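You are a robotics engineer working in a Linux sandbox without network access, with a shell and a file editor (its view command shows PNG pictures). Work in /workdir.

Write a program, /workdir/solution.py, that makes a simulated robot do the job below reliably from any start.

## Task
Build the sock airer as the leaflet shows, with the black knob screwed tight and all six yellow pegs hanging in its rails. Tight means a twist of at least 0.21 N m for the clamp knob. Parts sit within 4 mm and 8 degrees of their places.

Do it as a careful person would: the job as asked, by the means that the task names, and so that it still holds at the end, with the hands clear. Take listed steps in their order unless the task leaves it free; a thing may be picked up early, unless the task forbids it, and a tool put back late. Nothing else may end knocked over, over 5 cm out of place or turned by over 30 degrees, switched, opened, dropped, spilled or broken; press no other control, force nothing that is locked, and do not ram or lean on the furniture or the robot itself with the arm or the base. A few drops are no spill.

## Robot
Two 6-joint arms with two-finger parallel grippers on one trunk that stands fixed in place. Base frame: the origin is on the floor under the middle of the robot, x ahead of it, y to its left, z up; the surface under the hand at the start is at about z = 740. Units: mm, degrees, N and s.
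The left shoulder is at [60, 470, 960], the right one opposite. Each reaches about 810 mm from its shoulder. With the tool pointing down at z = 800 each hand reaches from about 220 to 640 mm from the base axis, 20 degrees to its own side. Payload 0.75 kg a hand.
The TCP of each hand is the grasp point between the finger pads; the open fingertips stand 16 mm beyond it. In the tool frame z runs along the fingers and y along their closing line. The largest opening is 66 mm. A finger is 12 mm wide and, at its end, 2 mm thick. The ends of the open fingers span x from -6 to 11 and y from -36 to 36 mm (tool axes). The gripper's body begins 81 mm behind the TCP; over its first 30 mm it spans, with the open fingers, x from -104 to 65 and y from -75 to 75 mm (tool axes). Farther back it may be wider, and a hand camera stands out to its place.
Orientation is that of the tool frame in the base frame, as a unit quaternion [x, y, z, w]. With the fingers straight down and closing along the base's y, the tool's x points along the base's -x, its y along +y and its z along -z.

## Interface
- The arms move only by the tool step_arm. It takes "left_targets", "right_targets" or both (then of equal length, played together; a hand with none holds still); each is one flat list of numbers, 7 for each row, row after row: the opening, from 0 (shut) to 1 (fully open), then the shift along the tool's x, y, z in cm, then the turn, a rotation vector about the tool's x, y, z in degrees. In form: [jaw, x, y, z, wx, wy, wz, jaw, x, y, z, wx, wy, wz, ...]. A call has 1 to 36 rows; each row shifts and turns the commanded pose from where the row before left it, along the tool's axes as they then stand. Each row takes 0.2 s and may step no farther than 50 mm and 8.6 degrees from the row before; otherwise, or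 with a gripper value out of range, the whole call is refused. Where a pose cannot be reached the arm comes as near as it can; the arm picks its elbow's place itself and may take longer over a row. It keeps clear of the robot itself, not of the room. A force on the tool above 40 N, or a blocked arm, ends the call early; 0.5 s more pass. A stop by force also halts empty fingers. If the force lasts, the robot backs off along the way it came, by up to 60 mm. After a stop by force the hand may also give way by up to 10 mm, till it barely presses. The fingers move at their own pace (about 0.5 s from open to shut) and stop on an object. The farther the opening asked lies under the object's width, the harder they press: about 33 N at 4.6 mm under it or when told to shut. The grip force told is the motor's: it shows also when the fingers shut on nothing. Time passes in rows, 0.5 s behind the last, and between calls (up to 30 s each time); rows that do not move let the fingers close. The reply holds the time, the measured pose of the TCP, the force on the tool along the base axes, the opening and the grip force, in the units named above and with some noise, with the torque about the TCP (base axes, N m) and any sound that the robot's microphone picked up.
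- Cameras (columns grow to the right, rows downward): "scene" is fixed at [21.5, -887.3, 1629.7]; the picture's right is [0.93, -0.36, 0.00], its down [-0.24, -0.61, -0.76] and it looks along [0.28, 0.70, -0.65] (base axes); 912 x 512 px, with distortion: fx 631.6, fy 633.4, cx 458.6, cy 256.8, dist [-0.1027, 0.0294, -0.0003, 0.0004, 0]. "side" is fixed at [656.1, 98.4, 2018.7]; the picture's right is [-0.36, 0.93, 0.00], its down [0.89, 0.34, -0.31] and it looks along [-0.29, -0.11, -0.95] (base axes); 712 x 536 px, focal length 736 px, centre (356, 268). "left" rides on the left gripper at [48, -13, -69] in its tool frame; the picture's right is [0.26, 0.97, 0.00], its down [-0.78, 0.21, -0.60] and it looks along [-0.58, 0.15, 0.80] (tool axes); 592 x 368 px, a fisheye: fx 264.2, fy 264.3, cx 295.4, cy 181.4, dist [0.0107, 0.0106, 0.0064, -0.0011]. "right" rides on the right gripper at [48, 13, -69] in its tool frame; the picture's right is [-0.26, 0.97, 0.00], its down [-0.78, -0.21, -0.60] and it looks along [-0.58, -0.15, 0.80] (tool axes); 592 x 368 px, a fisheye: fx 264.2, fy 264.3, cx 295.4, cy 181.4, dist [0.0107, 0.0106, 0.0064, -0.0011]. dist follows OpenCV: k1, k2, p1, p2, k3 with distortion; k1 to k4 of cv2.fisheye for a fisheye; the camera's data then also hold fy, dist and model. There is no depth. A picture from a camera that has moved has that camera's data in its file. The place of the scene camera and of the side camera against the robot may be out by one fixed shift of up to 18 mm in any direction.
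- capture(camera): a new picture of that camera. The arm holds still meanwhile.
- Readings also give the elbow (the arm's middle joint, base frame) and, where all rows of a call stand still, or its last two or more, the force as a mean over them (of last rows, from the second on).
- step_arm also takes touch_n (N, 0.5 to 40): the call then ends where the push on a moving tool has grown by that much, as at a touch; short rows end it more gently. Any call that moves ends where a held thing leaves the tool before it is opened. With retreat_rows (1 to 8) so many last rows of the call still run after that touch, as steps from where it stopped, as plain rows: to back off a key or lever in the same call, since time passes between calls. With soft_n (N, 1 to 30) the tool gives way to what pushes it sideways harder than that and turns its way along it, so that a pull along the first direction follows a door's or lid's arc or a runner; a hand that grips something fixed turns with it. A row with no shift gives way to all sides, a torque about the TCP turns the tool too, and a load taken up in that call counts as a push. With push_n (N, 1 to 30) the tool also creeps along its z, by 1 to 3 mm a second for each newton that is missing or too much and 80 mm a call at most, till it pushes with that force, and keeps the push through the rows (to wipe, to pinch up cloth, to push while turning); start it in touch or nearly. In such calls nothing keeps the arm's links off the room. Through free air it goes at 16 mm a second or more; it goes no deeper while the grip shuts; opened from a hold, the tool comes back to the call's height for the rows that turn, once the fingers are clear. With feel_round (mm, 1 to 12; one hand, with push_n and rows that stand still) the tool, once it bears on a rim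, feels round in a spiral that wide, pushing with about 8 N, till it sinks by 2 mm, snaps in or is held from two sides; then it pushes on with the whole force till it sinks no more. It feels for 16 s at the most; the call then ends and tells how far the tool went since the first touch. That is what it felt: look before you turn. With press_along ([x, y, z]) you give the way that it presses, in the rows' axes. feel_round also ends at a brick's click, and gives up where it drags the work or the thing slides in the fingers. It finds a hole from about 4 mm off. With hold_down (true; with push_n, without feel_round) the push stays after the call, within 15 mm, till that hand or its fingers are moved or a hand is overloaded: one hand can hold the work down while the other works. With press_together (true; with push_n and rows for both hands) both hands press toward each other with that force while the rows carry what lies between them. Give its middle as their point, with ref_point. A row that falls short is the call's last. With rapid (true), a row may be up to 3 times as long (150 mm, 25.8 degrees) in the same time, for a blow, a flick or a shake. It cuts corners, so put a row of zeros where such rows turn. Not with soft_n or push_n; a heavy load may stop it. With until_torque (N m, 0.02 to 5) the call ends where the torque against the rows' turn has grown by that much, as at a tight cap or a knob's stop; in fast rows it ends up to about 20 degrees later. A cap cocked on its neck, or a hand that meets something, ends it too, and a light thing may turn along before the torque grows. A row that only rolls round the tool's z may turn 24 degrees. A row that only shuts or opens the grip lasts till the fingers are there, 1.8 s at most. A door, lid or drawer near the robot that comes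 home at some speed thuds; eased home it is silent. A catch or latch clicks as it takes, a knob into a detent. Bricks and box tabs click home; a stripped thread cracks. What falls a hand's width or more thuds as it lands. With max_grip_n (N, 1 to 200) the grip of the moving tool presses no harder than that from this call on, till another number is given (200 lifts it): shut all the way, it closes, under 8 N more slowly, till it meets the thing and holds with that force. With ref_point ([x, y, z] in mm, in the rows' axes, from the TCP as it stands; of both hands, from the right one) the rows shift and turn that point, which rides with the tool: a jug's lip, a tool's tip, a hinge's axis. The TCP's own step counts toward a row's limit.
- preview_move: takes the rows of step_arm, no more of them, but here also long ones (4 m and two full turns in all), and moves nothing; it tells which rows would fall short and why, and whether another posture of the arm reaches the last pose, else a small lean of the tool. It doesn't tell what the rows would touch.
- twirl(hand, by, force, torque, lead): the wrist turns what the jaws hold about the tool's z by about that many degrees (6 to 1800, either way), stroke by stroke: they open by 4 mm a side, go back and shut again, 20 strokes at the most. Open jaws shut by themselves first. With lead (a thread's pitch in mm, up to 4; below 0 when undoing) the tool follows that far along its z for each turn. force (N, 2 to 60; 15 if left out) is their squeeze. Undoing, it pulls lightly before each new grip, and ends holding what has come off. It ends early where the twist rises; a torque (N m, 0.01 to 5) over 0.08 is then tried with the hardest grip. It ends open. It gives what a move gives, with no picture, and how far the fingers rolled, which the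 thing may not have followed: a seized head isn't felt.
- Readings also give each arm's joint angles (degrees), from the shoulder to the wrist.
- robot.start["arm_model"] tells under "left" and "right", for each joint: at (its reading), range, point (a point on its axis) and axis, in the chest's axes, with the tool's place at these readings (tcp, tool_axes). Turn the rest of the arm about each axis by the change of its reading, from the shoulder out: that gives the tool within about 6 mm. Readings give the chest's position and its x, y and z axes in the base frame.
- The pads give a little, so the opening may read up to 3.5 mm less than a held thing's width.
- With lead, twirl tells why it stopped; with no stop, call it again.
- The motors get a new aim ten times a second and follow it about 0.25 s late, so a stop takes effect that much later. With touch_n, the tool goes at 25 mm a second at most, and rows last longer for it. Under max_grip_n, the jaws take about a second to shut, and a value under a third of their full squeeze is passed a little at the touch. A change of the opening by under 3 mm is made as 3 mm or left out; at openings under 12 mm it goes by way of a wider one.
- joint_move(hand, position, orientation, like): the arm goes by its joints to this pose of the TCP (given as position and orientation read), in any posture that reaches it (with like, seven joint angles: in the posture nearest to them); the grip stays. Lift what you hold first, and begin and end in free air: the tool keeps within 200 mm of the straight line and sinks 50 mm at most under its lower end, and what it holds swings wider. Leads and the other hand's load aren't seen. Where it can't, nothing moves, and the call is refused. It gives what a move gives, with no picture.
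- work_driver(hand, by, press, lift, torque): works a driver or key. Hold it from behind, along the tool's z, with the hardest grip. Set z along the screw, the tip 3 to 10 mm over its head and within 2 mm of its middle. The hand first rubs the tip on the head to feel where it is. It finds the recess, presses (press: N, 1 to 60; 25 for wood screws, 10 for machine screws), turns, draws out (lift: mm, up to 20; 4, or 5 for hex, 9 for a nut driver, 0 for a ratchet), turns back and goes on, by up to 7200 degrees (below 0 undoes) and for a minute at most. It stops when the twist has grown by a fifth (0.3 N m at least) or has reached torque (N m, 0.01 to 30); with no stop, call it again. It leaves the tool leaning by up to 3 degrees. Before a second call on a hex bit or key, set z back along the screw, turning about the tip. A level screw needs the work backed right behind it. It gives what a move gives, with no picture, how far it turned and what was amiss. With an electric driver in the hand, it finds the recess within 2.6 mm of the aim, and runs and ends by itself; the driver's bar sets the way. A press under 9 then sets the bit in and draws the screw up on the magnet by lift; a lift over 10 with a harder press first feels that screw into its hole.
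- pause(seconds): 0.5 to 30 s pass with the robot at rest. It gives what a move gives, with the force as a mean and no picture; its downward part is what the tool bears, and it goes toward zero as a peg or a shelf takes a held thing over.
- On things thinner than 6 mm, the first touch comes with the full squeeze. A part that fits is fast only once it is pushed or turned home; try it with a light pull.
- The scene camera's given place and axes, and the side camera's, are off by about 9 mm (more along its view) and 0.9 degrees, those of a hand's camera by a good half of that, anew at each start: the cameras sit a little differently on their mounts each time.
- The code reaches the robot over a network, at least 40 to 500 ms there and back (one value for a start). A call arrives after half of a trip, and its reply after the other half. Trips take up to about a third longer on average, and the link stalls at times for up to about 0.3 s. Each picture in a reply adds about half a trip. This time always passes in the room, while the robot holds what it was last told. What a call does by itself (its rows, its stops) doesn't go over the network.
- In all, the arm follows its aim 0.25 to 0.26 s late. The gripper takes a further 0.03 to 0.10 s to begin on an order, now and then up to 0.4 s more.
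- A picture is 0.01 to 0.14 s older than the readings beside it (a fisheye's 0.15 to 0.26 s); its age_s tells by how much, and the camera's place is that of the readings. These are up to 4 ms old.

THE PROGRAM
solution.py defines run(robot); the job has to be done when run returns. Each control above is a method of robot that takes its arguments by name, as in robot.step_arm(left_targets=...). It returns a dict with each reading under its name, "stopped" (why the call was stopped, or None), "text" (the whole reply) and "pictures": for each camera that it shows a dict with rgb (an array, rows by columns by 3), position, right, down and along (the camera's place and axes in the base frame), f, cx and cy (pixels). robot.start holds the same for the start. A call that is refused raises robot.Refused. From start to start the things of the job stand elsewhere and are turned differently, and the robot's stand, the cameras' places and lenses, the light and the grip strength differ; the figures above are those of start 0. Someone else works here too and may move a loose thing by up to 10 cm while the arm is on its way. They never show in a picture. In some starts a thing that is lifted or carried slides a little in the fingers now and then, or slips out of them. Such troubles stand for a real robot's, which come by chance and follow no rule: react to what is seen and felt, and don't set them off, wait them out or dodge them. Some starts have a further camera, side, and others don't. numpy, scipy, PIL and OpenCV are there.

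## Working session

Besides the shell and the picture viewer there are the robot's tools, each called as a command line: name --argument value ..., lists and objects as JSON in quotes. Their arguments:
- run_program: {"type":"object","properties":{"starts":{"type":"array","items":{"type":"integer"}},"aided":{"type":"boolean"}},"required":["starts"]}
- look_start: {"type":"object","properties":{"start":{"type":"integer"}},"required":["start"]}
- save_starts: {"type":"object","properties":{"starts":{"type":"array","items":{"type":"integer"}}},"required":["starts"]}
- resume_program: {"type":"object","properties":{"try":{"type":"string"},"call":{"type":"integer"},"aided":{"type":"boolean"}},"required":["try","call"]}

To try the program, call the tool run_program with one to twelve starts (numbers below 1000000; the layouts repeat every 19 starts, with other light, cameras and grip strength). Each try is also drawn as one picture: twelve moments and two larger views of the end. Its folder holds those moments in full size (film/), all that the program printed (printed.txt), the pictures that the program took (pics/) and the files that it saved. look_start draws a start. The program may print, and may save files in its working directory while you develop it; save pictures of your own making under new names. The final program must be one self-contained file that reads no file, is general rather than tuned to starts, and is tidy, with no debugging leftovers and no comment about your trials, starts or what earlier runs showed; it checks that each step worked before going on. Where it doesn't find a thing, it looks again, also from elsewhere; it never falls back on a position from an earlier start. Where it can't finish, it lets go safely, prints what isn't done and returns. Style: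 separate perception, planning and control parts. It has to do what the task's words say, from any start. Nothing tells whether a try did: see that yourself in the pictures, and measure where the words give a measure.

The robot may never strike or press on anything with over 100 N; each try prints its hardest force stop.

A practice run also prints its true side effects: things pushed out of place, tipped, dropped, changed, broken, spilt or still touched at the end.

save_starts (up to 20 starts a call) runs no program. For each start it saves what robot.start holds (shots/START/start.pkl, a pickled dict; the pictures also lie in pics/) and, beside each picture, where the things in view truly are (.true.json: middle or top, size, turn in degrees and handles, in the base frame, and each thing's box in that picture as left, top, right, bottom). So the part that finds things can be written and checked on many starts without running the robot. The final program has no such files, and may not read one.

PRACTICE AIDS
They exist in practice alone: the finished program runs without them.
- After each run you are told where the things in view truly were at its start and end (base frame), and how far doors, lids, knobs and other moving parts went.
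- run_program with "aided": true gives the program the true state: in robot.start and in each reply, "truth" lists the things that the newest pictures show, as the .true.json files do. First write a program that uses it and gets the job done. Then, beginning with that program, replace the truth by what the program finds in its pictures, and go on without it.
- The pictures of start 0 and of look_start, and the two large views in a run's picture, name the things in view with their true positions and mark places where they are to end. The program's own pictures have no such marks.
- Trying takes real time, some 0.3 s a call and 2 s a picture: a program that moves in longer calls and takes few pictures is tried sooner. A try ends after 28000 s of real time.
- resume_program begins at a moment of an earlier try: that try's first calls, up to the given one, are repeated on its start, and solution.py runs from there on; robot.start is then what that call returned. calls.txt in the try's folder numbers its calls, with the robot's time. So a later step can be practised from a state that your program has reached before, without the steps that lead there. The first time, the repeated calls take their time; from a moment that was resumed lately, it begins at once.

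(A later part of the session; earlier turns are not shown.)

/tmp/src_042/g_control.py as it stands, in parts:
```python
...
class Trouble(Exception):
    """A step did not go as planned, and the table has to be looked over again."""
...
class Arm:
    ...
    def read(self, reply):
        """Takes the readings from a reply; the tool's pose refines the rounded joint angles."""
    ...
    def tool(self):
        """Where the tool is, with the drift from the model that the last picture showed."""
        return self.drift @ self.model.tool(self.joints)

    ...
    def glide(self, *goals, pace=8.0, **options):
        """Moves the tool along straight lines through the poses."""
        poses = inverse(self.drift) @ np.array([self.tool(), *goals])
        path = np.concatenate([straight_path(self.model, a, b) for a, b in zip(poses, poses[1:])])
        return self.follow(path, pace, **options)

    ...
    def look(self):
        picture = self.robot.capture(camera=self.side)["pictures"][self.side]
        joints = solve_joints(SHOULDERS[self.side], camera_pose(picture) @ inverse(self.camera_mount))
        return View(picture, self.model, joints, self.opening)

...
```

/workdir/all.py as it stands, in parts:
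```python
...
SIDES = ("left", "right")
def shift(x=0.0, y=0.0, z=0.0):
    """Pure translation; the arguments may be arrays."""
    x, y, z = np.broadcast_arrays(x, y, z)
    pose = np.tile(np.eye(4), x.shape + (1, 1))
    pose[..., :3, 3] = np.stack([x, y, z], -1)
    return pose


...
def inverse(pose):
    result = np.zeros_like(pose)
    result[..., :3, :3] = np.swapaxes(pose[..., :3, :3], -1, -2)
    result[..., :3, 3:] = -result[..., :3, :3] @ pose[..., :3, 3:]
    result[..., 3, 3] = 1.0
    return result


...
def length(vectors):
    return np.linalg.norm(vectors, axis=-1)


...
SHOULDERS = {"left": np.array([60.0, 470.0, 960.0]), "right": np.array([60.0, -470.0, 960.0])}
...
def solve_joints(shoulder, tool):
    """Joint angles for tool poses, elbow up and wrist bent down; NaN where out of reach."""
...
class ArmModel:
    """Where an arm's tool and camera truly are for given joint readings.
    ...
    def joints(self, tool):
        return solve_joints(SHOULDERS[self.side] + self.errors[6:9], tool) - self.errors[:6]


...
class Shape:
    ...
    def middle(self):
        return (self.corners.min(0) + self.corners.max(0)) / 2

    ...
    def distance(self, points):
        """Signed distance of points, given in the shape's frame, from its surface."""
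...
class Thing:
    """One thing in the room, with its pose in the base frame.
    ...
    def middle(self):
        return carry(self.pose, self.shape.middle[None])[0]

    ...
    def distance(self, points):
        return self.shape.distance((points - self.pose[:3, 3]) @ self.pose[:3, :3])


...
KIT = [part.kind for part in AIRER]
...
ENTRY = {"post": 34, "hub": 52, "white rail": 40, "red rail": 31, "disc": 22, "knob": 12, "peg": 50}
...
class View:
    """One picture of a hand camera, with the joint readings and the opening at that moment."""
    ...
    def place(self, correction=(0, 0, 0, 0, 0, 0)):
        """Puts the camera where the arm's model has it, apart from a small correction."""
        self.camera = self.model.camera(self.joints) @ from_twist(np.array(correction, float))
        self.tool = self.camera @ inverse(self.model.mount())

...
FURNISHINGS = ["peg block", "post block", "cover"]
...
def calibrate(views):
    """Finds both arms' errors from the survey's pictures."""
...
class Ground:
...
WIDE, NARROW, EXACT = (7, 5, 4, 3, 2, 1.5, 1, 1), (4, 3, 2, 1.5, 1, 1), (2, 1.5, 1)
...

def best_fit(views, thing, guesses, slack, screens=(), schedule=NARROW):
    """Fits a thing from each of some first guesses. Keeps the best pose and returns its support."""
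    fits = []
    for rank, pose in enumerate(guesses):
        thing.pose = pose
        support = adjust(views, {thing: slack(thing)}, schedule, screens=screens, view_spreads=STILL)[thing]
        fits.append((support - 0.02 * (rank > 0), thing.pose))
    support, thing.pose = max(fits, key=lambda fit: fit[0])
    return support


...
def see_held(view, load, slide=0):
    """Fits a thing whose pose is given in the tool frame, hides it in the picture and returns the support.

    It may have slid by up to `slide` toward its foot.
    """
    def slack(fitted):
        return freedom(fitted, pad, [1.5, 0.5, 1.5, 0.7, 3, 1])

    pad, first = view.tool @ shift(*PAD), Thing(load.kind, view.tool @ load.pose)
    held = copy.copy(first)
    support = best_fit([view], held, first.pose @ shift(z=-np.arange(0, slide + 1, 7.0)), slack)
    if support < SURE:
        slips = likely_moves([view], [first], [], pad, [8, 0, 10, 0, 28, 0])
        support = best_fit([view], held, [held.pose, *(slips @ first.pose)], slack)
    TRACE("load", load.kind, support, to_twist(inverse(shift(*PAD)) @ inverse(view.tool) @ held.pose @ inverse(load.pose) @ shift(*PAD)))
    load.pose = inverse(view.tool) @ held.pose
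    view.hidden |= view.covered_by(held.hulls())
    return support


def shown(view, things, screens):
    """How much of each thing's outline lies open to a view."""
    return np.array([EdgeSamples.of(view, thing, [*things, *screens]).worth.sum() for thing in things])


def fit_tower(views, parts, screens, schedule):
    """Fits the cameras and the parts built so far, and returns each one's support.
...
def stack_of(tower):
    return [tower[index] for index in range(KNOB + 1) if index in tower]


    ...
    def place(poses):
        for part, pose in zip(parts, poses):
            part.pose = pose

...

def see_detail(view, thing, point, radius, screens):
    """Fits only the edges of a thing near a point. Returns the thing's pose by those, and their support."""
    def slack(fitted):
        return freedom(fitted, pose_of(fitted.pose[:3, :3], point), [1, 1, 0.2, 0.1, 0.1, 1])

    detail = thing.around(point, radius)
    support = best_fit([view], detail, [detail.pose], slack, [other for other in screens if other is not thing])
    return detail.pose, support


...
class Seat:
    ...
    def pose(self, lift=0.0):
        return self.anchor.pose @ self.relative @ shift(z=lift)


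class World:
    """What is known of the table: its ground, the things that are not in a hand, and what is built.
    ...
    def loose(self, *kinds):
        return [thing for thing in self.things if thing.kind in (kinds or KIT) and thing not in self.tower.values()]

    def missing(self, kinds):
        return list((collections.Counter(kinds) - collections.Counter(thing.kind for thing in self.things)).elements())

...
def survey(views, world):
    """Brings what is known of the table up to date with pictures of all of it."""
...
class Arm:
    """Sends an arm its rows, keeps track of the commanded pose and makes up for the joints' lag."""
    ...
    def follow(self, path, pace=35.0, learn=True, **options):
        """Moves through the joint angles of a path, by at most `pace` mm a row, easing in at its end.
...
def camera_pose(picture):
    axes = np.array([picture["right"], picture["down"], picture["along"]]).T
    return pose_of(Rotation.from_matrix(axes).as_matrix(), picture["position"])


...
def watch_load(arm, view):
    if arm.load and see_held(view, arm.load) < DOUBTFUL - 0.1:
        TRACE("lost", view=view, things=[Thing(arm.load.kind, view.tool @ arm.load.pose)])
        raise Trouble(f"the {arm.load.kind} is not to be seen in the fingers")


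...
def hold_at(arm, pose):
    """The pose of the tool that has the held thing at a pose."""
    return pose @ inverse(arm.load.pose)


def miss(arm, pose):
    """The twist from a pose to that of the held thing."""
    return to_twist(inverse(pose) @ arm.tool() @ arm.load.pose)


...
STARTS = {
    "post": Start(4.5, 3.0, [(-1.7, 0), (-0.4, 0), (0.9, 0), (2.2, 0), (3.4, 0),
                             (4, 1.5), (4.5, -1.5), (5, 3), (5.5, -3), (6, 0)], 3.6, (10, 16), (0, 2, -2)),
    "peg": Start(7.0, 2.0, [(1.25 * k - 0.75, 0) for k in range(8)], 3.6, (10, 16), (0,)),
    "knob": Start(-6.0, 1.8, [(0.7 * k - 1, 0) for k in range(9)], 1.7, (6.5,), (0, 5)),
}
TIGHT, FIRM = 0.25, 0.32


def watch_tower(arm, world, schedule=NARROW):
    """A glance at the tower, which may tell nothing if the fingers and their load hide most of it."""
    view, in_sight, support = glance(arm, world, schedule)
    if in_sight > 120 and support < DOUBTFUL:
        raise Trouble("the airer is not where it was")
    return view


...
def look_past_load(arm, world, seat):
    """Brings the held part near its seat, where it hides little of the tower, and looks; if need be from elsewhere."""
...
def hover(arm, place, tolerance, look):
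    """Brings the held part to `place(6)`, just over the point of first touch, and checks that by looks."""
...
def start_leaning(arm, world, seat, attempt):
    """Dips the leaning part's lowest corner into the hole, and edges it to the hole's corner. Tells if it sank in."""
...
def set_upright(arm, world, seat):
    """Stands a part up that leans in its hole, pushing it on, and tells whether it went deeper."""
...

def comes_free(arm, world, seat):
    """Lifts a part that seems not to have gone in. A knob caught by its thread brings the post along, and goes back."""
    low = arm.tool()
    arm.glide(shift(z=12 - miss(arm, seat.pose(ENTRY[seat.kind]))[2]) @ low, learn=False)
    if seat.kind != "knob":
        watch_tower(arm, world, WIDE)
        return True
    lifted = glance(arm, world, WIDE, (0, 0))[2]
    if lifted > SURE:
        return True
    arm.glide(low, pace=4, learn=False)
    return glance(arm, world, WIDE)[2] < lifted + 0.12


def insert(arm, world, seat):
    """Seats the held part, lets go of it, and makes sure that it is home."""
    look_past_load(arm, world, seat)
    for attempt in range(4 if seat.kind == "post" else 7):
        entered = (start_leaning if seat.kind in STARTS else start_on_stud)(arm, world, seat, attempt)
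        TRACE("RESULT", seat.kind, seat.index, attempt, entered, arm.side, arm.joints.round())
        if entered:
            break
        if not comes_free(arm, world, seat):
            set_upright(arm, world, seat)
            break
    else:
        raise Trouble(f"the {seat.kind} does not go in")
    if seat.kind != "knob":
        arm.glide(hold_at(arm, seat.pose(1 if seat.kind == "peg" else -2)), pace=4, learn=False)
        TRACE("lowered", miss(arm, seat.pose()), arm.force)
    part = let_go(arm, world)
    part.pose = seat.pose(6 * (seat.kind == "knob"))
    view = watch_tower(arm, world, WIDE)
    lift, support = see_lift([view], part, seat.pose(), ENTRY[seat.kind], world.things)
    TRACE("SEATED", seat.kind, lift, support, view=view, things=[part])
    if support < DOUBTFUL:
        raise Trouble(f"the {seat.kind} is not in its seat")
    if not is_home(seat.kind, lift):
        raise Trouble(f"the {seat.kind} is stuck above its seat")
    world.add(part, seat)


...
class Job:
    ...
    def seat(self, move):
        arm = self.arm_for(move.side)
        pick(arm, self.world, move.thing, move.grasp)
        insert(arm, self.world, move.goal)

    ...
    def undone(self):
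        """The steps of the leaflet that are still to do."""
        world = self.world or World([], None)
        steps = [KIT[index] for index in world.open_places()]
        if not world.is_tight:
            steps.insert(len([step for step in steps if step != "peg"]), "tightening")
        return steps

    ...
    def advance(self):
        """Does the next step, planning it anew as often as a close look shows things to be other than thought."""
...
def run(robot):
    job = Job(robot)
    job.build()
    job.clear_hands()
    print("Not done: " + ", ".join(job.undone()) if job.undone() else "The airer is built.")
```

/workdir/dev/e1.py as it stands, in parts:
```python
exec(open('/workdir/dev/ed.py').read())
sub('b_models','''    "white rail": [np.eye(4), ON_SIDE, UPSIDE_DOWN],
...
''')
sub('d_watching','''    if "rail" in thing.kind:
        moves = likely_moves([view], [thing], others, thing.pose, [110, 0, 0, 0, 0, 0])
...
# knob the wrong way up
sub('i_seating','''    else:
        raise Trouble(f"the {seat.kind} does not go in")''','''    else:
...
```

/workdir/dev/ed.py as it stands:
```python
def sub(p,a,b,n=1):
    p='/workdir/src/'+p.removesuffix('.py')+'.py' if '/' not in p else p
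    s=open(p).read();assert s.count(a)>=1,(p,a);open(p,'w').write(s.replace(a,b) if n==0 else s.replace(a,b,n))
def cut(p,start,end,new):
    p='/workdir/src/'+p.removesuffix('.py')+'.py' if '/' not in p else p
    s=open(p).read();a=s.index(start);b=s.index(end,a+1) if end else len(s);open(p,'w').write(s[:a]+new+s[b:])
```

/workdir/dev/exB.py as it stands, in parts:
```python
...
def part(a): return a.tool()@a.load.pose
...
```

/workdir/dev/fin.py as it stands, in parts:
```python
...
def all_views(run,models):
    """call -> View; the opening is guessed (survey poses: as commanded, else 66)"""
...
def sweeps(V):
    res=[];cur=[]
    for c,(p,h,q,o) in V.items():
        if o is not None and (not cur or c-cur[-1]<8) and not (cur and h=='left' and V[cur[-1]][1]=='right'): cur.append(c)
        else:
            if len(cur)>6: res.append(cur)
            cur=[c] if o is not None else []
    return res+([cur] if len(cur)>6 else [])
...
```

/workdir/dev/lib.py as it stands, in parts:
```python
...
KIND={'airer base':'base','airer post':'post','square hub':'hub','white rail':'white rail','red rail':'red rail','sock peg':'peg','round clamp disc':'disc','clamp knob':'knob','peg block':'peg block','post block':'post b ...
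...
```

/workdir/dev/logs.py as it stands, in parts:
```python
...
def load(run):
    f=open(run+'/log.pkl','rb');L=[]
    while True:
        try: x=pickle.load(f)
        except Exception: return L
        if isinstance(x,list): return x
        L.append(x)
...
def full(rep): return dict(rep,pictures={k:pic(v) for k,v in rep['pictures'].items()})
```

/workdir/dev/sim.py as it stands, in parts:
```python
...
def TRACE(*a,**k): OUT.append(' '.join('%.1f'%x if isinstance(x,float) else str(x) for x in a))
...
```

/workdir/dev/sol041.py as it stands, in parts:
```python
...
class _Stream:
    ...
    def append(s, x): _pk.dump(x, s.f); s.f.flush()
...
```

```bash
cd /workdir; cat > /tmp/e2.py <<'EOF'
exec(open('/workdir/dev/ed.py').read())
sub('d_watching','''def best_fit(views, thing, guesses, slack, screens=(), schedule=NARROW):
    """Fits a thing from each of some first guesses. Keeps the best pose and returns its support."""''','''def best_fit(views, thing, guesses, slack, screens=(), schedule=NARROW, doubt=0.02):
    """Fits a thing from some guesses, all but the first with `doubt`. Keeps the best pose and returns its support."""''')
sub('d_watching','fits.append((support - 0.02 * (rank > 0), thing.pose))','fits.append((support - doubt * (rank > 0), thing.pose))')
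sub('d_watching','''        support = best_fit([view], held, [held.pose, *(slips @ first.pose)], slack)
''','''        support = best_fit([view], held, [held.pose, *(slips @ first.pose)], slack, doubt=0.07)
''')
sub('d_watching','''def see_detail(view''','''def see_hoist(view, tower, screens, most):
    """By how much, up to `most`, a picture shows the post and all that it bears drawn up out of the base."""
    def support(hoist):
        parts = [Thing(part.kind, shift(z=hoist * (part.kind != "base")) @ part.pose) for part in stack_of(tower)]
        view.place()
        weights = shown(view, parts, screens) + 1e-3
        found = np.average(fit_tower([view], parts, screens, NARROW), weights=weights)
        TRACE("hoist", hoist, found, weights.sum())
        return found - 0.04 * (hoist > 0)

    return max(np.linspace(0, most, 5), key=support)


def see_detail(view''')
cut('i_seating','def comes_free','    else:\n        raise Trouble(f"the {seat.kind} does not go in")','''def comes_free(arm, world, seat):
    """Lifts a part that seems not to have gone in. A knob caught by its thread brings the post along, and goes back."""
    low, rise = arm.command, 12 - miss(arm, seat.pose(ENTRY[seat.kind]))[2]
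    arm.glide(shift(z=rise) @ arm.tool(), learn=False)
    if seat.kind != "knob":
        watch_tower(arm, world, WIDE)
        return True
    view = arm.look()
    watch_load(arm, view)
    if see_hoist(view, world.tower, world.loose(), rise) < rise / 3:
        return True
    arm.glide(arm.drift @ arm.model.tool(low), pace=4, learn=False)
    return False


def goes_in(arm, world, seat, attempt):
    """One try at starting the held part in its seat. If it fails, the part is lifted clear again."""
    if (start_leaning if seat.kind in STARTS else start_on_stud)(arm, world, seat, attempt):
        return True
    return not comes_free(arm, world, seat) and (set_upright(arm, world, seat) or not comes_free(arm, world, seat))


def insert(arm, world, seat):
    """Seats the held part, lets go of it, and makes sure that it is home."""
    look_past_load(arm, world, seat)
    for attempt in range(4 if seat.kind == "post" else 7):
        entered = goes_in(arm, world, seat, attempt)
        TRACE("RESULT", seat.kind, seat.index, attempt, entered, arm.side, arm.joints.round())
        if entered:
            break
''')
EOF
python /tmp/e2.py; cat src/g_control.py
```

```text
# ======================================================================================
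# Control: one arm
# ======================================================================================

TAP = 0.65  # Degrees by which the shoulder leads when it presses lightly.


class Trouble(Exception):
    """A step did not go as planned, and the table has to be looked over again."""


class Rethink(Exception):
    """A step was broken off because things are known to be other than planned."""


class Arm:
    """Sends an arm its rows, keeps track of the commanded pose and makes up for the joints' lag."""

    def __init__(self, robot, side):
        self.robot, self.side, self.model = robot, side, ArmModel(side)
        self.jaw = 1.0
        self.load = self.grasp = self.origin = None
        self.drift = np.eye(4)
        self.lag_found = np.zeros((2, 6))
        self.rising = np.full(6, 0.5)
        self.read(robot.start)
        self.first_picture = robot.start["pictures"][side]
        self.camera_mount = inverse(self.reading) @ camera_pose(self.first_picture)
        self.take_over(self.joints)

    def read(self, reply):
        """Takes the readings from a reply; the tool's pose refines the rounded joint angles."""
        attitude = Rotation.from_quat(reply[self.side + "_orientation"]).as_matrix()
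        self.reading = pose_of(attitude, reply[self.side + "_position"])
        angles = np.delete(reply[self.side + "_joint angles"], 2) * (MIRROR if self.side == "left" else 1)
        here, *moved = link_frames(SHOULDERS[self.side], angles + np.eye(7, 6, -1) * 0.03)[2]
        misfit, *slopes = to_twist(inverse(here) @ np.array([self.reading, *moved])) / np.repeat([0.15, 0.08], 3)
        slopes = np.array(slopes)
        self.joints = angles + 0.03 * np.linalg.solve(slopes @ slopes.T + np.eye(6), slopes @ misfit)
        self.opening = reply[self.side + "_width"]
        self.force = np.array(reply[self.side + "_ft_force"])
        self.torque = np.array(reply[self.side + "_torque"])
        return reply

    def tool(self):
        """Where the tool is, with the drift from the model that the last picture showed."""
        return self.drift @ self.model.tool(self.joints)

    def take_over(self, command):
        """Sets the commanded pose anew, so that the rows to come start from a known one."""
        pose = link_frames(SHOULDERS[self.side], command)[2]
        self.read(self.robot.joint_move(hand=self.side, position=pose[:3, 3].tolist(),
                                        orientation=Rotation.from_matrix(pose[:3, :3]).as_quat().tolist()))
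        self.command = command

    def relax(self):
        """Commands the arm to stay where it is, pressing on nothing."""
        self.rising[:] = 0.5
        self.take_over(self.joints + self.lags(self.joints, 0.5))

    def lags(self, joints, rising):
        """How far each joint's command must lead it; `rising` is 1 as its angle rises, 0 as it falls."""
        reach = length(link_frames(np.zeros(3), joints)[1][:2, 3])
        down, up = self.lag_found + [[-0.15, 0.1 - 0.0056 * reach, -0.7, -0.2, -0.4, -0.2],
                                     [0.15, 0.7 - 0.0021 * reach, 0.3, 0.2, 0.15, 0.2]]
        return down + (up - down) * rising

    def play(self, commands, **options):
        """Plays joint commands, one for each row. Returns why they were stopped, or None."""
        for first in range(0, len(commands), 36):
            chunk = np.array([self.command, *commands[first:first + 36]])
            poses = link_frames(SHOULDERS[self.side], chunk)[2]
            steps = to_twist(inverse(poses[:-1]) @ poses[1:]) * [0.1, 0.1, 0.1, 1, 1, 1]
            rows = np.insert(steps, 0, self.jaw, axis=1).round(6).ravel().tolist()
            reply = self.read(self.robot.step_arm(**{self.side + "_targets": rows}, **options))
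            self.command = chunk[-1]
            if reply["stopped"] or "push_n" in options:
                self.relax()
            self.check_hold()
            if reply["stopped"]:
                return reply["stopped"]
        return None

    def check_hold(self):
        """Tells by the opening whether the load is gone, or has slid till the fingers caught a thinner part of it."""
        if self.load and self.opening < 4:
            kind, self.load = self.load.kind, None
            raise Trouble(f"the {kind} has slipped out of the fingers")
        if self.load and self.opening < self.grasp.width - 5:
            self.grasp = self.grasp._replace(width=self.opening)
            raise Trouble(f"the {self.load.kind} has slid in the fingers")

    def follow(self, path, pace=35.0, learn=True, **options):
        """Moves through the joint angles of a path, by at most `pace` mm a row, easing in at its end.

        What the joints fall short by is added to their lags; `learn` may also name single joints for that.
        """
        corners = np.array([self.joints, *path])
        if joint_margin(corners[1:]).min() < -6:
            raise Trouble("a pose is out of reach")
        passed = np.append(0, np.cumsum(travel(corners[:-1], corners[1:]) + 1e-6))
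        marks, step = [passed[-1]], min(pace, 3.0)
        while marks[0] > step:
            marks.insert(0, marks[0] - step)
            step = min(pace, 1.8 * step)
        marks = np.union1d(marks, passed[1:]) if len(path) < 6 else np.array(marks)
        wanted = np.stack([np.interp(marks, passed, column) for column in corners.T], 1)
        commands, turned = [self.command], self.joints.copy()
        for joints in wanted:
            moved = np.abs(joints - turned) > 0.04
            self.rising = np.where(moved, joints > turned, self.rising)
            turned = np.where(moved, joints, turned)
            commands += small_steps(commands[-1], joints + self.lags(joints, self.rising))
        stopped = self.play(commands[1:], **options)
        if not stopped and self.force[2] < 22:
            short = 0.8 * learn * np.clip(corners[-1] - self.joints, -0.8, 0.8)
            self.lag_found = np.clip(self.lag_found + short * [self.rising == 0, self.rising == 1], -1.1, 1.1)
        return stopped

    def glide(self, *goals, pace=8.0, **options):
        """Moves the tool along straight lines through the poses."""
        poses = inverse(self.drift) @ np.array([self.tool(), *goals])
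        path = np.concatenate([straight_path(self.model, a, b) for a, b in zip(poses, poses[1:])])
        return self.follow(path, pace, **options)

    def approach(self, start, goal):
        """Comes to the goal by way of `start`, with every joint taking a run-up from one side.

        The same approach falls short in the same way, so a second one is more exact than the first.
        """
        first, last = self.model.joints(inverse(self.drift) @ np.array([start, goal]))
        run_up = np.where(first - last > -0.2, 1, -1) * np.maximum(np.abs(first - last), 0.6)
        return self.follow([last + run_up, last], 8.0)

    def swings(self, point):
        """For each base axis, the turns of waist, shoulder and wrist pitch that move a point of the tool 1 mm along it.

        Also the turns that roll the tool by a degree and leave that point in place.
        """
        used = np.eye(6)[[0, 1, 4, 5]]
        here, *moved = carry(self.model.tool(self.joints + [0 * used[0], *used]), point[None])[:, 0]
        swings = np.linalg.solve(np.array(moved[:3]) - here, used[:3])
        return swings, used[3] - (moved[3] - here) @ swings

    def tap(self, joints, ease):
        """Presses down lightly with the shoulder, aims the other joints at some angles, and tells if the hand sank.

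        Waist and wrist are too soft to drag anything; with `ease` the shoulder lets up first, so that they can follow.
        """
        is_shoulder, before = np.arange(6) == 1, self.joints[1]
        self.rising = np.where(is_shoulder, 1.0, 0.5)
        pressing = np.where(is_shoulder, before + TAP, joints) + self.lags(joints, self.rising)
        eased = np.where(is_shoulder, before + self.lags(joints, 0.3), pressing)
        unhindered(self.play([eased] * (3 if ease else 0) + [pressing] * 2))
        return self.joints[1] - before > TAP / 3.5

    def roll(self, angle, pace, **options):
        """Turns the last joint alone to an angle, by `pace` degrees a row."""
        goal = np.append(self.command[:5], angle)
        return self.play(np.linspace(self.command, goal, int(abs(angle - self.command[5]) / pace) + 2)[1:], **options)

    def set_opening(self, opening, **options):
        self.jaw = float(np.clip(opening / 66, 0, 1))
        self.play([self.command] * 2, **options)

    def look(self):
        picture = self.robot.capture(camera=self.side)["pictures"][self.side]
        joints = solve_joints(SHOULDERS[self.side], camera_pose(picture) @ inverse(self.camera_mount))
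        return View(picture, self.model, joints, self.opening)

    def imagine(self, joints):
        """A view that tells what would be in sight at other joint angles."""
        view = View(self.first_picture, self.model, joints, self.opening)
        if self.load:
            view.hidden |= view.covered_by(Thing(self.load.kind, view.tool @ self.load.pose).hulls())
        return view


def camera_pose(picture):
    axes = np.array([picture["right"], picture["down"], picture["along"]]).T
    return pose_of(Rotation.from_matrix(axes).as_matrix(), picture["position"])


def small_steps(start, goal):
    """Joint commands from one to another, close enough together for single rows."""
    distance, angle = gap(*link_frames(np.zeros(3), np.array([start, goal]))[2])
    return list(np.linspace(start, goal, int(max(distance / 42, angle / 7.5)) + 2)[1:])
```

```bash
cd /workdir; python - <<'EOF'
exec(open('/workdir/dev/ed.py').read())
sub('i_seating','low, rise = arm.command, 12','low, rise = arm.joints, 12')
sub('i_seating','    arm.glide(arm.drift @ arm.model.tool(low), pace=4, learn=False)\n','    arm.follow([low], 4, learn=False)\n')
EOF
cat dev/build.py; cat dev/rec.py | cut -c1-260; ls runs/041_start80 | head -50 | tr '\n' ' '; for s in 80 83 85; do grep -n "direct knob\|RESULT knob" runs/041_start$s/trace.txt | cut -c1-140; done
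```

```text
"""build.py dev [run call] [extra.py] | final"""
import sys,glob,re
src=''.join(open(f).read() for f in sorted(glob.glob('/workdir/src/*.py')))
if sys.argv[1]=='final':
    src=''.join(l for l in src.splitlines(True) if not re.match(r'\s*(TRACE|CHECK)\(',l))
    open('/workdir/solution.py','w').write(src)
else:
    a=sys.argv[2:];extra=open(a.pop()).read() if a and a[-1].endswith('.py') else ''
    cp=repr(f'/workdir/runs/{a[0]}/cp{a[1]}.pkl') if a else None
    open('/workdir/solution.py','w').write(src+open('/workdir/dev/rec.py').read()+f'''
def main(job):
    job.build(); job.clear_hands()
    print("Not done: " + ", ".join(job.undone()) if job.undone() else "The airer is built.")
{extra}
def run(robot):
    import resource
    r = Recorder(robot, {a[1] if a else 0})
    try: main(RESTORE({cp}) if {cp} else Job(r))
    except Exception: print(_tb.format_exc()[-700:]); TRACE(_tb.format_exc())
    finally: r.save(); print("cpu", round(_tm.process_time()), "MB", resource.getrusage(0).ru_maxrss >> 10, "calls", r.calls, "t", r.time)
''')

# ---- dev only: recorder -------------------------------------------------------------
import pickle as _pk, time as _tm, traceback as _tb, os as _os, sys as _sys, io as _io
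np.set_printoptions(suppress=True, linewidth=200, precision=2)
cv2.setNumThreads(1)
class _Stream:
    def __init__(s): s.f = open("log.pkl", "wb")
    def append(s, x): _pk.dump(x, s.f); s.f.flush()
class Recorder:
    now = None
    def __init__(s, robot, first=0):
        s._r = robot; s.start = robot.start; s.Refused = robot.Refused; s.calls = s.first = first; s.time = robot.start.get("time")
        s.log = _Stream(); s.log.append(("start", {}, s._strip(robot.start))); s.trace = open("trace.txt", "w", buffering=1); s.shots = 0; Recorder.now = s
    def _strip(s, rep):
        out = dict(rep)
        out["pictures"] = {k: dict(v, rgb=cv2.imencode(".png", v["rgb"], [cv2.IMWRITE_PNG_COMPRESSION, 1])[1]) for k, v in rep.get("pictures", {}).items()}
        return out
    def note(s, tag, **kw): s.log.append(("note", dict(kw, tag=tag), None))
    def __getattr__(s, name):
        if name.startswith("__"): raise AttributeError(name)
        def call(**kw):
            s.calls += 1
            try: rep = getattr(s._r, name)(**kw)
            except s.Refused as e:
                s.log.append((name, kw, str(e))); TRACE("REFUSED", name, str(e)); raise
            s.time = rep.get("time", s.time)
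            extra = [l for l in rep["text"].split("\n") if not l.startswith(("time", "left", "right", "chest", "stops so far"))]
            if extra and name != "capture": TRACE("says", name, extra)
            s.log.append((name, kw, s._strip(rep))); return rep
        return call
    def save(s): s.log.f.close()
def _draw(v, things, sc=2, gamma=.8):
    im = cv2.resize((255 * (v.image[..., ::-1] / 255) ** gamma).astype(np.uint8), None, fx=sc, fy=sc, interpolation=cv2.INTER_CUBIC)
    for t in things:
        s = EdgeSamples.of(v, t, things)
        if len(s.points) < 2: continue
        s.match(1)
        for p, o, w in zip(s.pixels, s.offsets, s.weights): cv2.circle(im, tuple(np.round(((p + .5) * sc - .5) * 16).astype(int)), int(7 * sc), (255, 0, 255) if w > 0 and abs(o) < .9 else (255, 255, 0), -1, cv2.LINE_AA, 4)
    return im[::-1, ::-1].copy()
def TRACE(*a, view=None, things=()):
    r = Recorder.now
    if r is None: return
    tag = ""
    if view is not None:
        r.shots += 1; tag = " [v%03d]" % r.shots; cv2.imwrite("v%03d.jpg" % r.shots, _draw(view, list(things)), [cv2.IMWRITE_JPEG_QUALITY, 88])
        r.note("view", n=r.shots, call=r.calls, camera=view.camera.copy(), tool=view.tool.copy(), joints=view.joints, opening=view.opening, side=view.model.side, errors=view.model.errors.copy(), things=[(t.kind, t.pose.copy()) for t in things])
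    print("%4d %6.1f %4.0f" % (r.calls, r.time, _tm.process_time()), *("%.2f" % x if isinstance(x, float) else x for x in a), tag, file=r.trace)
class _P(_pk.Pickler):
    def persistent_id(s, o):
        if isinstance(o, Recorder): return "robot"
        if o is Recorder.now.Refused: return "refused"
        if isinstance(o, np.ndarray) and o.shape == (368, 592, 3): return "rgb"
        if isinstance(o, Ground):
            if not hasattr(o, "path"):
                o.path = _os.path.abspath("ground%d.pkl" % Recorder.now.calls); _pk.dump(o.__dict__, open(o.path, "wb"))
            return "ground:" + o.path
        if isinstance(o, Shape): return "shape:" + next(k for k, v in SHAPES.items() if v is o)
        if isinstance(o, type) and globals().get(o.__name__) is o: return "class:" + o.__name__
class _U(_pk.Unpickler):
    def persistent_load(s, p):
        if p == "refused": return Recorder.now.Refused if Recorder.now else KeyError
        if p == "rgb": return np.zeros((368, 592, 3), np.uint8)
        if p.startswith("ground:"):
            g = Ground.__new__(Ground); g.__dict__.update(_pk.load(open(p[7:], "rb"))); return g
        return Recorder.now if p == "robot" else SHAPES[p[6:]] if p.startswith("shape:") else globals()[p[6:]]
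    def find_class(s, m, n): return globals()[n] if m == "__main__" else super().find_class(m, n)
def CHECK(state):
    r = Recorder.now
    if r.calls - r.first > 1400: raise SystemError("dev cap")
    _P(open("cp%d.pkl" % r.calls, "wb")).dump(state); TRACE("checkpoint", r.calls)
def RESTORE(path): return _U(open(path, "rb")).load()
def shoulder_torque(arm):
    return float(np.cross((arm.reading[:3, 3] - SHOULDERS[arm.side]) / 1000, arm.force) @ -turn("z", arm.joints[0])[:3, 1])
calls.txt cp108.pkl cp120.pkl cp145.pkl cp167.pkl cp188.pkl cp2.pkl cp210.pkl cp233.pkl cp258.pkl cp309.pkl cp333.pkl cp362.pkl cp37.pkl cp387.pkl cp428.pkl cp456.pkl cp486.pkl cp52.pkl cp522.pkl cp69.pkl cp72.pkl film film.png ground37.pkl log.pkl pics printed.txt solution.py trace.txt v001.jpg v002.jpg v003.jpg v004.jpg v005.jpg v006.jpg v007.jpg v008.jpg v009.jpg v010.jpg v011.jpg v012.jpg v013.jpg v014.jpg v015.jpg v016.jpg v017.jpg v018.jpg v019.jpg v020.jpg 186: 233  584.3  138 direct knob 6 [ 593.52 -442.97] 5.70 right 
206: 254  632.0  140 RESULT knob 6 0 True right [57. 23. 74. -3. 73. -6.] 
224: 315  742.0  117 direct knob 6 [326.52 186.3 ] 7.10 left 
242: 336  801.0  120 RESULT knob 6 0 True left [ -56.   27.   68.   -4.   83. -145.] 
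202: 221  472.3   91 direct knob 6 [396.62 -84.37] 8.31 right 
230: 250  533.1   94 RESULT knob 6 0 True right [ 59.  24.  77.  19.  62. 127.] 
```

```bash
cd /workdir; cat > dev/exH.py <<'EOF'
def _look(self):
    rep = self.robot.capture(camera=self.side); Arm.truth = rep.get("truth", [])
    picture = rep["pictures"][self.side]
    joints = solve_joints(SHOULDERS[self.side], camera_pose(picture) @ inverse(self.camera_mount))
    return View(picture, self.model, joints, self.opening)
Arm.look = _look
_hoist = see_hoist
def see_hoist(view, tower, screens, most):
    r = _hoist(view, tower, screens, most)
    TRACE("HOIST", r, most, [(t["name"], t.get("centre", t.get("middle"))) for t in Arm.truth if "disc" in t["name"] or "knob" in t["name"]], view=view, things=stack_of(tower))
    print("HOIST %.1f of %.1f" % (r, most), [(t["name"][-4:], t.get("centre", t.get("middle"))) for t in Arm.truth if "disc" in t["name"] or "knob" in t["name"]])
    return r
_goes = goes_in
def goes_in(arm, world, seat, attempt):
    if seat.kind != "knob" or attempt: return _goes(arm, world, seat, attempt)
    hover(arm, lambda h: seat.pose(ENTRY["knob"] + h + 1) @ shift(7, 0, 0), 1.3, lambda: watch_tower(arm, world))
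    arm.glide(hold_at(arm, seat.pose(ENTRY["knob"] - 3) @ shift(7, 0, 0)), pace=4, learn=False)
    print("bad start: free?", comes_free(arm, world, seat))
    for k in range(2):
        ok = start_leaning(arm, world, seat, k)
        free = comes_free(arm, world, seat)
        print("start", ok, "free?", free)
        if not free:
            up = set_upright(arm, world, seat); free = comes_free(arm, world, seat)
            print("upright", up, "free?", free)
            if not free: return True
    return False
def main(job):
    job.clearings = collections.Counter(); job.seatings.clear()
    while job.undone()[0] != "peg":
        job.advance()
    print("tight")
EOF
python dev/build.py dev 041_start80 233 dev/exH.py
```

```text
(no output)
```

resume_program --try "041_start80" --call 233 --aided true

```text
start 80: the program ran to its end; ended at 788 s after 103 calls; force stops 0; side effects: none; picture: runs/043_start80/film.png
truly, at the start (base frame, mm): airer base middle [485.0, -42.0, 765.0], turned -80.0 degrees; airer post middle [465.0, -331.0, 847.0], turned -111.0 degrees; square hub middle [520.0, -223.0, 746.0], turned -104.0 degrees; white rail middle [413.0, 140.0, 749.0], turned -4.0 degrees; red rail middle [522.0, 232.0, 749.0], turned 2.0 degrees; sock peg middle [282.0, -354.0, 773.0], turned 87.0 degrees; sock peg middle [589.0, -284.0, 773.0], turned 137.0 degrees; sock peg middle [285.0, -276.0, 773.0], turned -87.0 degrees; sock peg middle [323.0, -121.0, 773.0], turned -179.0 degrees; sock peg middle [337.0, -429.0, 773.0], turned -112.0 degrees; sock peg middle [346.0, -364.0, 773.0], turned 85.0 degrees; round clamp disc middle [311.0, 43.0, 745.0], turned 89.0 degrees; clamp knob middle [361.0, -55.0, 751.0],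 turned 44.0 degrees; peg block middle [355.0, -245.0, 758.0], turned -90.0 degrees; roller cover middle [410.0, -465.0, 793.0], turned 90.0 degrees; post block middle [465.0, -331.0, 760.0], turned -111.0 degrees
truly, at the end (base frame, mm): airer base middle [344.0, -61.0, 765.0], turned -110.0 degrees; airer post middle [344.0, -61.0, 857.0], turned -111.0 degrees; square hub middle [344.0, -61.0, 912.0], turned -24.0 degrees; white rail middle [344.0, -61.0, 927.0], turned -24.0 degrees; red rail middle [344.0, -61.0, 927.0], turned -114.0 degrees; sock peg middle [282.0, -354.0, 773.0], turned 87.0 degrees; sock peg middle [589.0, -284.0, 773.0], turned 137.0 degrees; sock peg middle [285.0, -276.0, 773.0], turned -87.0 degrees; sock peg middle [559.0, -388.0, 773.0], turned 65.0 degrees; sock peg middle [337.0, -429.0, 773.0], turned -112.0 degrees; sock peg middle [346.0, -364.0, 773.0], turned 85.0 degrees; round clamp disc middle [343.0, -61.0, 941.0], turned 141.0 degrees; clamp knob middle [344.0, -61.0, 957.0], turned 20.0 degrees; peg block middle [355.0, -245.0, 758.0], turned -90.0 degrees; leaflet middle [683.0, -37.0, 873.0], turned -91.0 degrees; post block middle [464.0, -331.0, 760.0], turned -111.0 degrees
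truly, parts that move: door lever turns from 0 (shut) to 40 (open) degrees: -0 at the start, -0 to -0 on the way, -0 at the end
HOIST 0.0 of 11.0 [('disc', [343.0, -57.0, 941.0]), ('knob', [344.0, -52.0, 980.0])]
bad start: free? True
HOIST 12.5 of 16.6 [('disc', [340.0, -57.0, 953.0]), ('knob', [340.0, -57.0, 977.0])]
start True free? False
HOIST 12.5 of 16.7 [('disc', [340.0, -56.0, 952.0]), ('knob', [339.0, -57.0, 976.0])]
upright True free? False
tight
cpu 10 MB 186 calls 336 t 788.2
```

```bash
cd /workdir; grep -i "hoist" runs/043_start80/trace.txt | cut -c1-110; grep "KNOB\|SEATED" runs/043_start80/trace.txt | cut -c1-120; python dev/build.py final; export OMP_NUM_THREADS=1; cd dev; timeout 570 python sim.py | cut -c1-330
```

```text
 248  619.3    4 hoist 0.00 0.74 311.01 
 248  619.3    4 hoist 2.74 0.75 308.01 
 248  619.3    4 hoist 5.48 0.75 313.01 
 248  619.3    4 hoist 8.22 0.37 317.01 
 248  619.3    4 hoist 10.96 0.22 313.01 
 248  619.3    5 HOIST 0.00 10.96 [('round clamp disc', [343.0, -57.0, 941.0]), ('clamp knob', [344.0, -52.0, 
 261  640.3    5 hoist 0.00 0.14 333.01 
 261  640.3    5 hoist 4.16 0.38 337.01 
 261  640.3    6 hoist 8.32 0.68 339.01 
 261  640.3    6 hoist 12.47 0.70 329.01 
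 261  640.3    6 hoist 16.63 0.69 324.01 
 261  640.3    6 HOIST 12.47 16.63 [('round clamp disc', [340.0, -57.0, 953.0]), ('clamp knob', [340.0, -57.0,
 266  646.2    6 hoist 0.00 0.17 343.01 
 266  646.2    6 hoist 4.17 0.38 345.01 
 266  646.2    7 hoist 8.34 0.70 344.01 
 266  646.2    7 hoist 12.51 0.71 343.01 
 266  646.2    7 hoist 16.68 0.24 331.01 
 266  646.2    7 HOIST 12.51 16.68 [('round clamp disc', [340.0, -56.0, 952.0]), ('clamp knob', [339.0, -57.0,
 271  653.3    7 SEATED knob 7.36 0.50  [v011]
 336  788.2   10 KNOB 0.28 -0.22 0.59 
0 [0. 0.] site [324. -36.] 150 33s  ~peg ~knob ~disc slider23/101 ~peg POSTr8/76 HUBr8/69 WHITl15/68 RED l23/60 DISCr15/74 KNOBr15/78 PEGr0/83 PEGl8/72 PEGr15/55 PEGr8/63 PEGr30/66 PEGr23/56
1 [0. 0.] site [324. -36.] 150 35s  ~knob ~disc slidel23/77 ~peg ~peg POSTr8/76 HUBr15/79 WHITl15/65 RED l23/60 DISCl23/67 KNOBr15/78 PEGr0/83 PEGl15/79 PEGr30/66 PEGr15/55 PEGr23/56 PEGr8/63
2 [ 0. 50.] site [324.  36.] 60 48s  ~knob ~disc slidel8/84 ~peg ~peg POSTr15/64 ~peg HUBr23/68 WHITl8/70 RED l0/75 DISCl15/78 KNOBl15/78 PEGl0/79 PEGr0/72 PEGr15/74 PEGl23/78 PEGl30/65 PEGr30/49
3 [0. 0.] site [324. -36.] 150 31s  ~peg ~peg slider15/93 ~peg POSTr8/76 HUBr30/96 WHITl15/65 RED l23/60 DISCl23/67 KNOBr15/78 PEGr0/83 PEGl8/72 PEGr30/66 PEGr15/55 PEGr23/56 PEGr8/63
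4 [  0. -50.] site [324. -60.] 165 29s  ~peg ~knob slider15/88 ~disc POSTr0/75 HUBr8/76 WHITl23/56 RED l23/63 DISCr15/83 KNOBr8/75 PEGr0/71 PEGr8/70 PEGr23/67 PEGr0/88 PEGr30/73 PEGr30/66
5 [ 0. 50.] site [324.  36.] 60 49s  ~peg ~peg ~knob ~disc slidel15/85 ~peg POSTr15/64 ~hub HUBr23/68 WHITl0/67 RED l15/69 DISCl15/78 KNOBl15/78 PEGl0/79 PEGr8/81 PEGl0/71 PEGl15/72 PEGr23/84 DARE ~peg ~peg ~peg ~peg PEGl30/65
6 [50.  0.] site [372. -36.] 75 40s  ~knob ~disc slider23/91 ~peg POSTr15/76 ~peg HUBr8/58 WHITl23/53 RED l23/63 DISCr15/68 KNOBr15/69 PEGr0/80 PEGr8/74 PEGl23/67 PEGr30/64 PEGr8/63 PEGr30/50
7 [ 0. 50.] site [336.  36.] 60 41s  ~peg ~disc slidel8/82 ~peg ~peg ~peg ~peg POSTr15/61 HUBr15/53 WHITl8/68 RED l0/73 DISCl15/76 KNOBl15/76 PEGl0/78 PEGr8/79 PEGr15/73 PEGl23/75 PEGl30/63 PEGr30/45
8 [50. 50.] site [372.  36.] 60 33s  ~knob ~disc slidel23/77 ~peg ~peg ~peg ~peg POSTr15/53 HUBr15/43 WHITl8/58 RED l0/66 DISCl15/69 KNOBl15/69 PEGl0/74 PEGr8/73 PEGr15/66 PEGl8/60 PEGl15/60 PEGl30/54
9 [-50.  50.] site [276.  12.] 165 32s  ~disc slidel8/83 ~peg POSTr15/79 HUBr15/72 WHITl0/71 RED l0/74 DISCl8/70 KNOBr8/61 PEGr0/76 PEGl0/78 PEGr8/59 PEGr8/59 PEGr30/52 PEGr30/49
10 [ 50. -50.] site [384. -84.] 165 30s  ~knob ~disc slider23/87 ~peg ~peg ~peg POSTr8/77 ~peg HUBr8/70 ~whit WHITr15/74 ~red  RED r15/90 DISCr15/79 KNOBr15/79 PEGr0/81 PEGr0/70 PEGr8/68 PEGr23/62 PEGr30/67 PEGr30/59
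11 [  0. 100.] site [324.  60.] 60 40s  ~peg ~disc slidel0/84 ~peg ~peg ~peg POSTr15/54 HUBr23/59 WHITl0/73 RED l0/80 DISCl8/76 KNOBr15/43 PEGl0/85 PEGl0/77 PEGr8/74 PEGr15/67 PEGl30/73 PEGl8/75
12 [ 0. 50.] site [336.  36.] 60 40s  ~peg ~knob slidel23/85 ~peg ~peg POSTr15/61 HUBr23/66 WHITl8/68 RED l0/69 DISCl15/76 KNOBl15/76 PEGl0/78 PEGr15/73 PEGl15/73 PEGr8/60 PEGl30/63 PEGr30/45
13 [0. 0.] site [324.  48.] 60 49s  ~disc slider23/78 ~peg ~knob ~peg ~peg POSTr15/59 HUBr23/64 WHITl0/71 RED l8/71 DISCl8/72 KNOBl8/72 PEGl0/82 PEGr8/77 PEGr15/71 PEGl23/81 PEGl30/69 PEGr30/42
14 [  0. 150.] site [420. 168.] 60 40s  slidel0/89 ~peg ~knob ~peg ~peg ~peg ~disc ~post POSTl0/81 ~hub HUBl0/74 WHITl8/76 RED l30/116 DISCl0/75 KNOBl8/81 PEGl0/72 PEGl8/99 PEGl0/71 PEGl15/70 PEGl23/69 PEGr30/55
15 [ 50. -50.] site [384. -84.] 165 47s  ~peg ~knob slider23/87 ~peg POSTr15/76 HUBr8/70 ~whit WHITr23/77 ~red  RED r15/90 DISCl30/49 KNOBr15/78 PEGr0/81 PEGr0/70 PEGr8/68 PEGr23/62 PEGr30/67 PEGr30/59
16 [0. 0.] site [336. -36.] 75 33s  ~peg ~disc slidel23/72 ~peg ~knob POSTr8/74 HUBr15/76 WHITl15/60 RED l15/60 DISCr15/75 KNOBl23/65 PEGr0/87 PEGr0/73 PEGl15/70 PEGr30/71 PEGr8/69 PEGr30/59
17 [0. 0.] site [336. -36.] 75 22s  ~peg ~knob slidel23/72 ~peg POSTr8/74 HUBr8/66 WHITl23/66 RED l8/49 DISCl23/66 KNOBr15/76 PEGr0/87 PEGr0/73 PEGl15/70 PEGr8/61 PEGr30/71 PEGr30/59
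18 [  0. -50.] site [336. -48.] 165 21s  ~knob ~disc slider23/85 ~peg POSTr8/77 HUBr8/70 WHITl23/60 RED l23/64 DISCr15/78 KNOBr15/79 PEGr0/82 PEGr0/63 PEGr0/65 PEGl23/68 PEGr23/61 PEGr30/60
```

```bash
cd /workdir; python - <<'EOF'
exec(open('/workdir/dev/ed.py').read())
cut('i_seating','    low, rise = arm.joints, 12','def goes_in','''    if seat.kind != "knob":
        arm.glide(shift(z=12 - miss(arm, seat.pose(ENTRY[seat.kind]))[2]) @ arm.tool(), learn=False)
        watch_tower(arm, world, WIDE)
        return True
    low = arm.joints
    arm.glide(shift(z=TEST_LIFT) @ arm.tool(), learn=False)
    view = arm.look()
    watch_load(arm, view)
    if see_hoist(view, world.tower, world.loose(), TEST_LIFT) < TEST_LIFT / 3:
        return True
    arm.follow([low], 4, learn=False)
    return False


''')
sub('i_seating','TIGHT, FIRM = 0.25, 0.32\n','TEST_LIFT = 18.0\nTIGHT, FIRM = 0.25, 0.32\n')
EOF
cat > dev/t79.py <<'EOF'
from fin import *
from multiprocessing import Pool
import os
def truth(run):
    n=int(run.split('start')[1])%19;out={}
    for f in glob.glob(f'/workdir/shots/{n}/**/*.true.json',recursive=True):
        d=json.load(open(f));d=d if isinstance(d,list) else d.get('things',d)
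        for t in d:
            if t['name'] in KIND: out[(KIND[t['name']],tuple(t['centre']))]=1
    return list(out)
def one(run):
    f=f'/workdir/runs/{run}/first2.pkl'
    notes=[];lib.TRACE=lambda *a,**k:notes.append(a)
    try:
        models={h:ArmModel(h) for h in SIDES};V=all_views(run,models);views=[view(V,c,models) for c in sweeps(V)[0]];calibrate(views);w=World([],None);survey(views,w)
    except Exception as e: return f'{run} ERR {e!r}'
    pickle.dump(({h:models[h].errors for h in SIDES},[(t.kind,t.pose,t.support) for t in w.things],w.ground.__dict__,notes),open(f,'wb'))
    tr=truth(run);bad=[(t.kind,t.middle().round().tolist()) for t in w.things if t.kind in KIT and min([length(t.middle()[:2]-c[:2]) for k,c in tr if k==t.kind] or [99])>12]
    g=w.ground;lab,n=ndimage.label(g.heights);ps=[]
    for k in range(1,n+1):
        c=np.argwhere(lab==k);P=np.append(g.origin+6*c,np.full((len(c),1),746.),1)
        if len(c)*36<4000: ps.append('(%.0f,%.0f) a%d h%d d%.0f'%(*P.mean(0)[:2],len(c)*36,g.heights[lab==k].max(),min(t.distance(P).min() for t in w.things)))
    kn=[a[2] for a in notes if a[0]=='candidates' and a[1]=='knob']
    sup=sorted((round(t.support,2),t.kind) for t in w.things if t.kind in KIT and t.kind!='base')
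    return f'{run} n{len(views)} miss {w.missing(KIT+FURNISHINGS)} bad {bad} low {[(float(a),b) for a,b in sup[:2]]} knob {[[(int(p[0]),int(p[1]),s,u) for p,s,u in k] for k in kn]} patches {ps}'
if __name__=='__main__':
    runs=[os.path.basename(r) for a in sys.argv[1:] for r in sorted(glob.glob('/workdir/runs/'+a))]
    with Pool(2) as p:
        for r in p.imap(one,runs): print(r,flush=True)
EOF
export OMP_NUM_THREADS=1; cd dev; ls ../shots/0 ../shots/0/pics; nohup python t79.py '042*' '041*' '038*' '037*' > /tmp/t79.txt 2>&1 &
sleep 400; cat /tmp/t79.txt | cut -c1-420
```

```text
../shots/0:
pics
start.pkl

../shots/0/pics:
000_left.json
000_left.png
000_left.true.json
000_right.json
000_right.png
000_right.true.json
000_scene.json
000_scene.png
000_scene.true.json
000_side.json
000_side.png
000_side.true.json
042_start100 n16 miss [] bad [] low [(0.55, 'peg'), (0.58, 'peg')] knob [[(351, 19, 2.31, 0.74), (351, 19, 2.1, 0.74)]] patches ['(326,-560) a1476 h36 d159', '(378,-464) a936 h132 d57']
042_start106 n16 miss [] bad [('knob', [429.0, -489.0, 751.0])] low [(0.34, 'knob'), (0.62, 'white rail')] knob [[(618, 328, 1.32, 0.25), (608, -66, 1.31, 0.25), (429, -489, 1.45, 0.35), (611, -67, 1.37, 0.31)]] patches ['(297,-123) a864 h90 d-2', '(335,-497) a2088 h36 d54', '(384,-408) a1296 h282 d55', '(481,-253) a1044 h42 d30']
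042_start108 n16 miss [] bad [] low [(0.59, 'peg'), (0.59, 'peg')] knob [[(316, -58, 2.22, 0.68), (315, -58, 2.17, 0.69), (609, 195, 1.38, 0.28)]] patches ['(324,-590) a1044 h42 d144', '(371,-515) a1404 h162 d54', '(442,-589) a2520 h96 d129']
042_start110 n16 miss [] bad [] low [(0.65, 'peg'), (0.65, 'peg')] knob [[(360, -31, 2.4, 0.75), (360, -31, 2.25, 0.75)]] patches ['(432,-562) a1692 h150 d55']
042_start111 n16 miss [] bad [] low [(0.64, 'peg'), (0.64, 'peg')] knob [[(559, 9, 2.34, 0.67), (559, 9, 2.28, 0.66)]] patches ['(341,-589) a1008 h42 d151', '(387,-507) a1152 h114 d55', '(459,-586) a3060 h96 d128']
042_start112 n16 miss [] bad [] low [(0.67, 'white rail'), (0.69, 'peg')] knob [[(326, 2, 2.3, 0.7), (326, 2, 2.17, 0.7)]] patches ['(334,-590) a1296 h48 d151', '(383,-509) a1404 h114 d55', '(456,-586) a3240 h144 d130']
042_start95 n16 miss [] bad [('red rail', [472.0, 135.0, 749.0])] low [(0.54, 'red rail'), (0.64, 'peg')] knob [[(313, -53, 2.33, 0.73), (313, -53, 2.15, 0.73)]] patches ['(329,-591) a900 h36 d151', '(363,111) a864 h36 d-4', '(378,-510) a1296 h108 d54', '(450,-590) a2592 h108 d131']
042_start96 n16 miss [] bad [] low [(0.68, 'peg'), (0.7, 'peg')] knob [[(306, -81, 2.41, 0.8), (306, -81, 2.26, 0.8), (599, 234, 1.37, 0.26)]] patches ['(327,-590) a1188 h42 d152', '(376,-510) a1296 h126 d55', '(448,-588) a2916 h144 d129']
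042_start97 n16 miss [] bad [] low [(0.69, 'peg'), (0.71, 'peg')] knob [[(346, 5, 2.4, 0.77), (346, 5, 2.23, 0.77)]] patches ['(335,-547) a1944 h48 d156', '(385,-453) a1080 h126 d54']
042_start98 n16 miss [] bad [] low [(0.65, 'post'), (0.68, 'peg')] knob [[(457, -243, 2.32, 0.72), (457, -243, 2.16, 0.72)]] patches ['(345,-587) a1296 h48 d146', '(386,-506) a1512 h120 d52', '(459,-584) a3708 h138 d126']
041_start80 n16 miss [] bad [] low [(0.67, 'white rail'), (0.7, 'post')] knob [[(363, -50, 2.44, 0.78), (363, -50, 2.35, 0.78)]] patches ['(388,-562) a1980 h204 d52']
041_start82 n16 miss [] bad [] low [(0.67, 'peg'), (0.67, 'peg')] knob [[(352, -92, 2.43, 0.79), (352, -92, 2.32, 0.79)]] patches ['(380,-591) a1116 h48 d150', '(427,-511) a1368 h282 d54', '(499,-587) a3276 h126 d127']
041_start83 n16 miss [] bad [] low [(0.61, 'peg'), (0.64, 'post')] knob [[(327, 186, 2.45, 0.77), (327, 186, 2.41, 0.78)]] patches ['(341,-551) a2088 h48 d151', '(390,-459) a1188 h132 d55']
```

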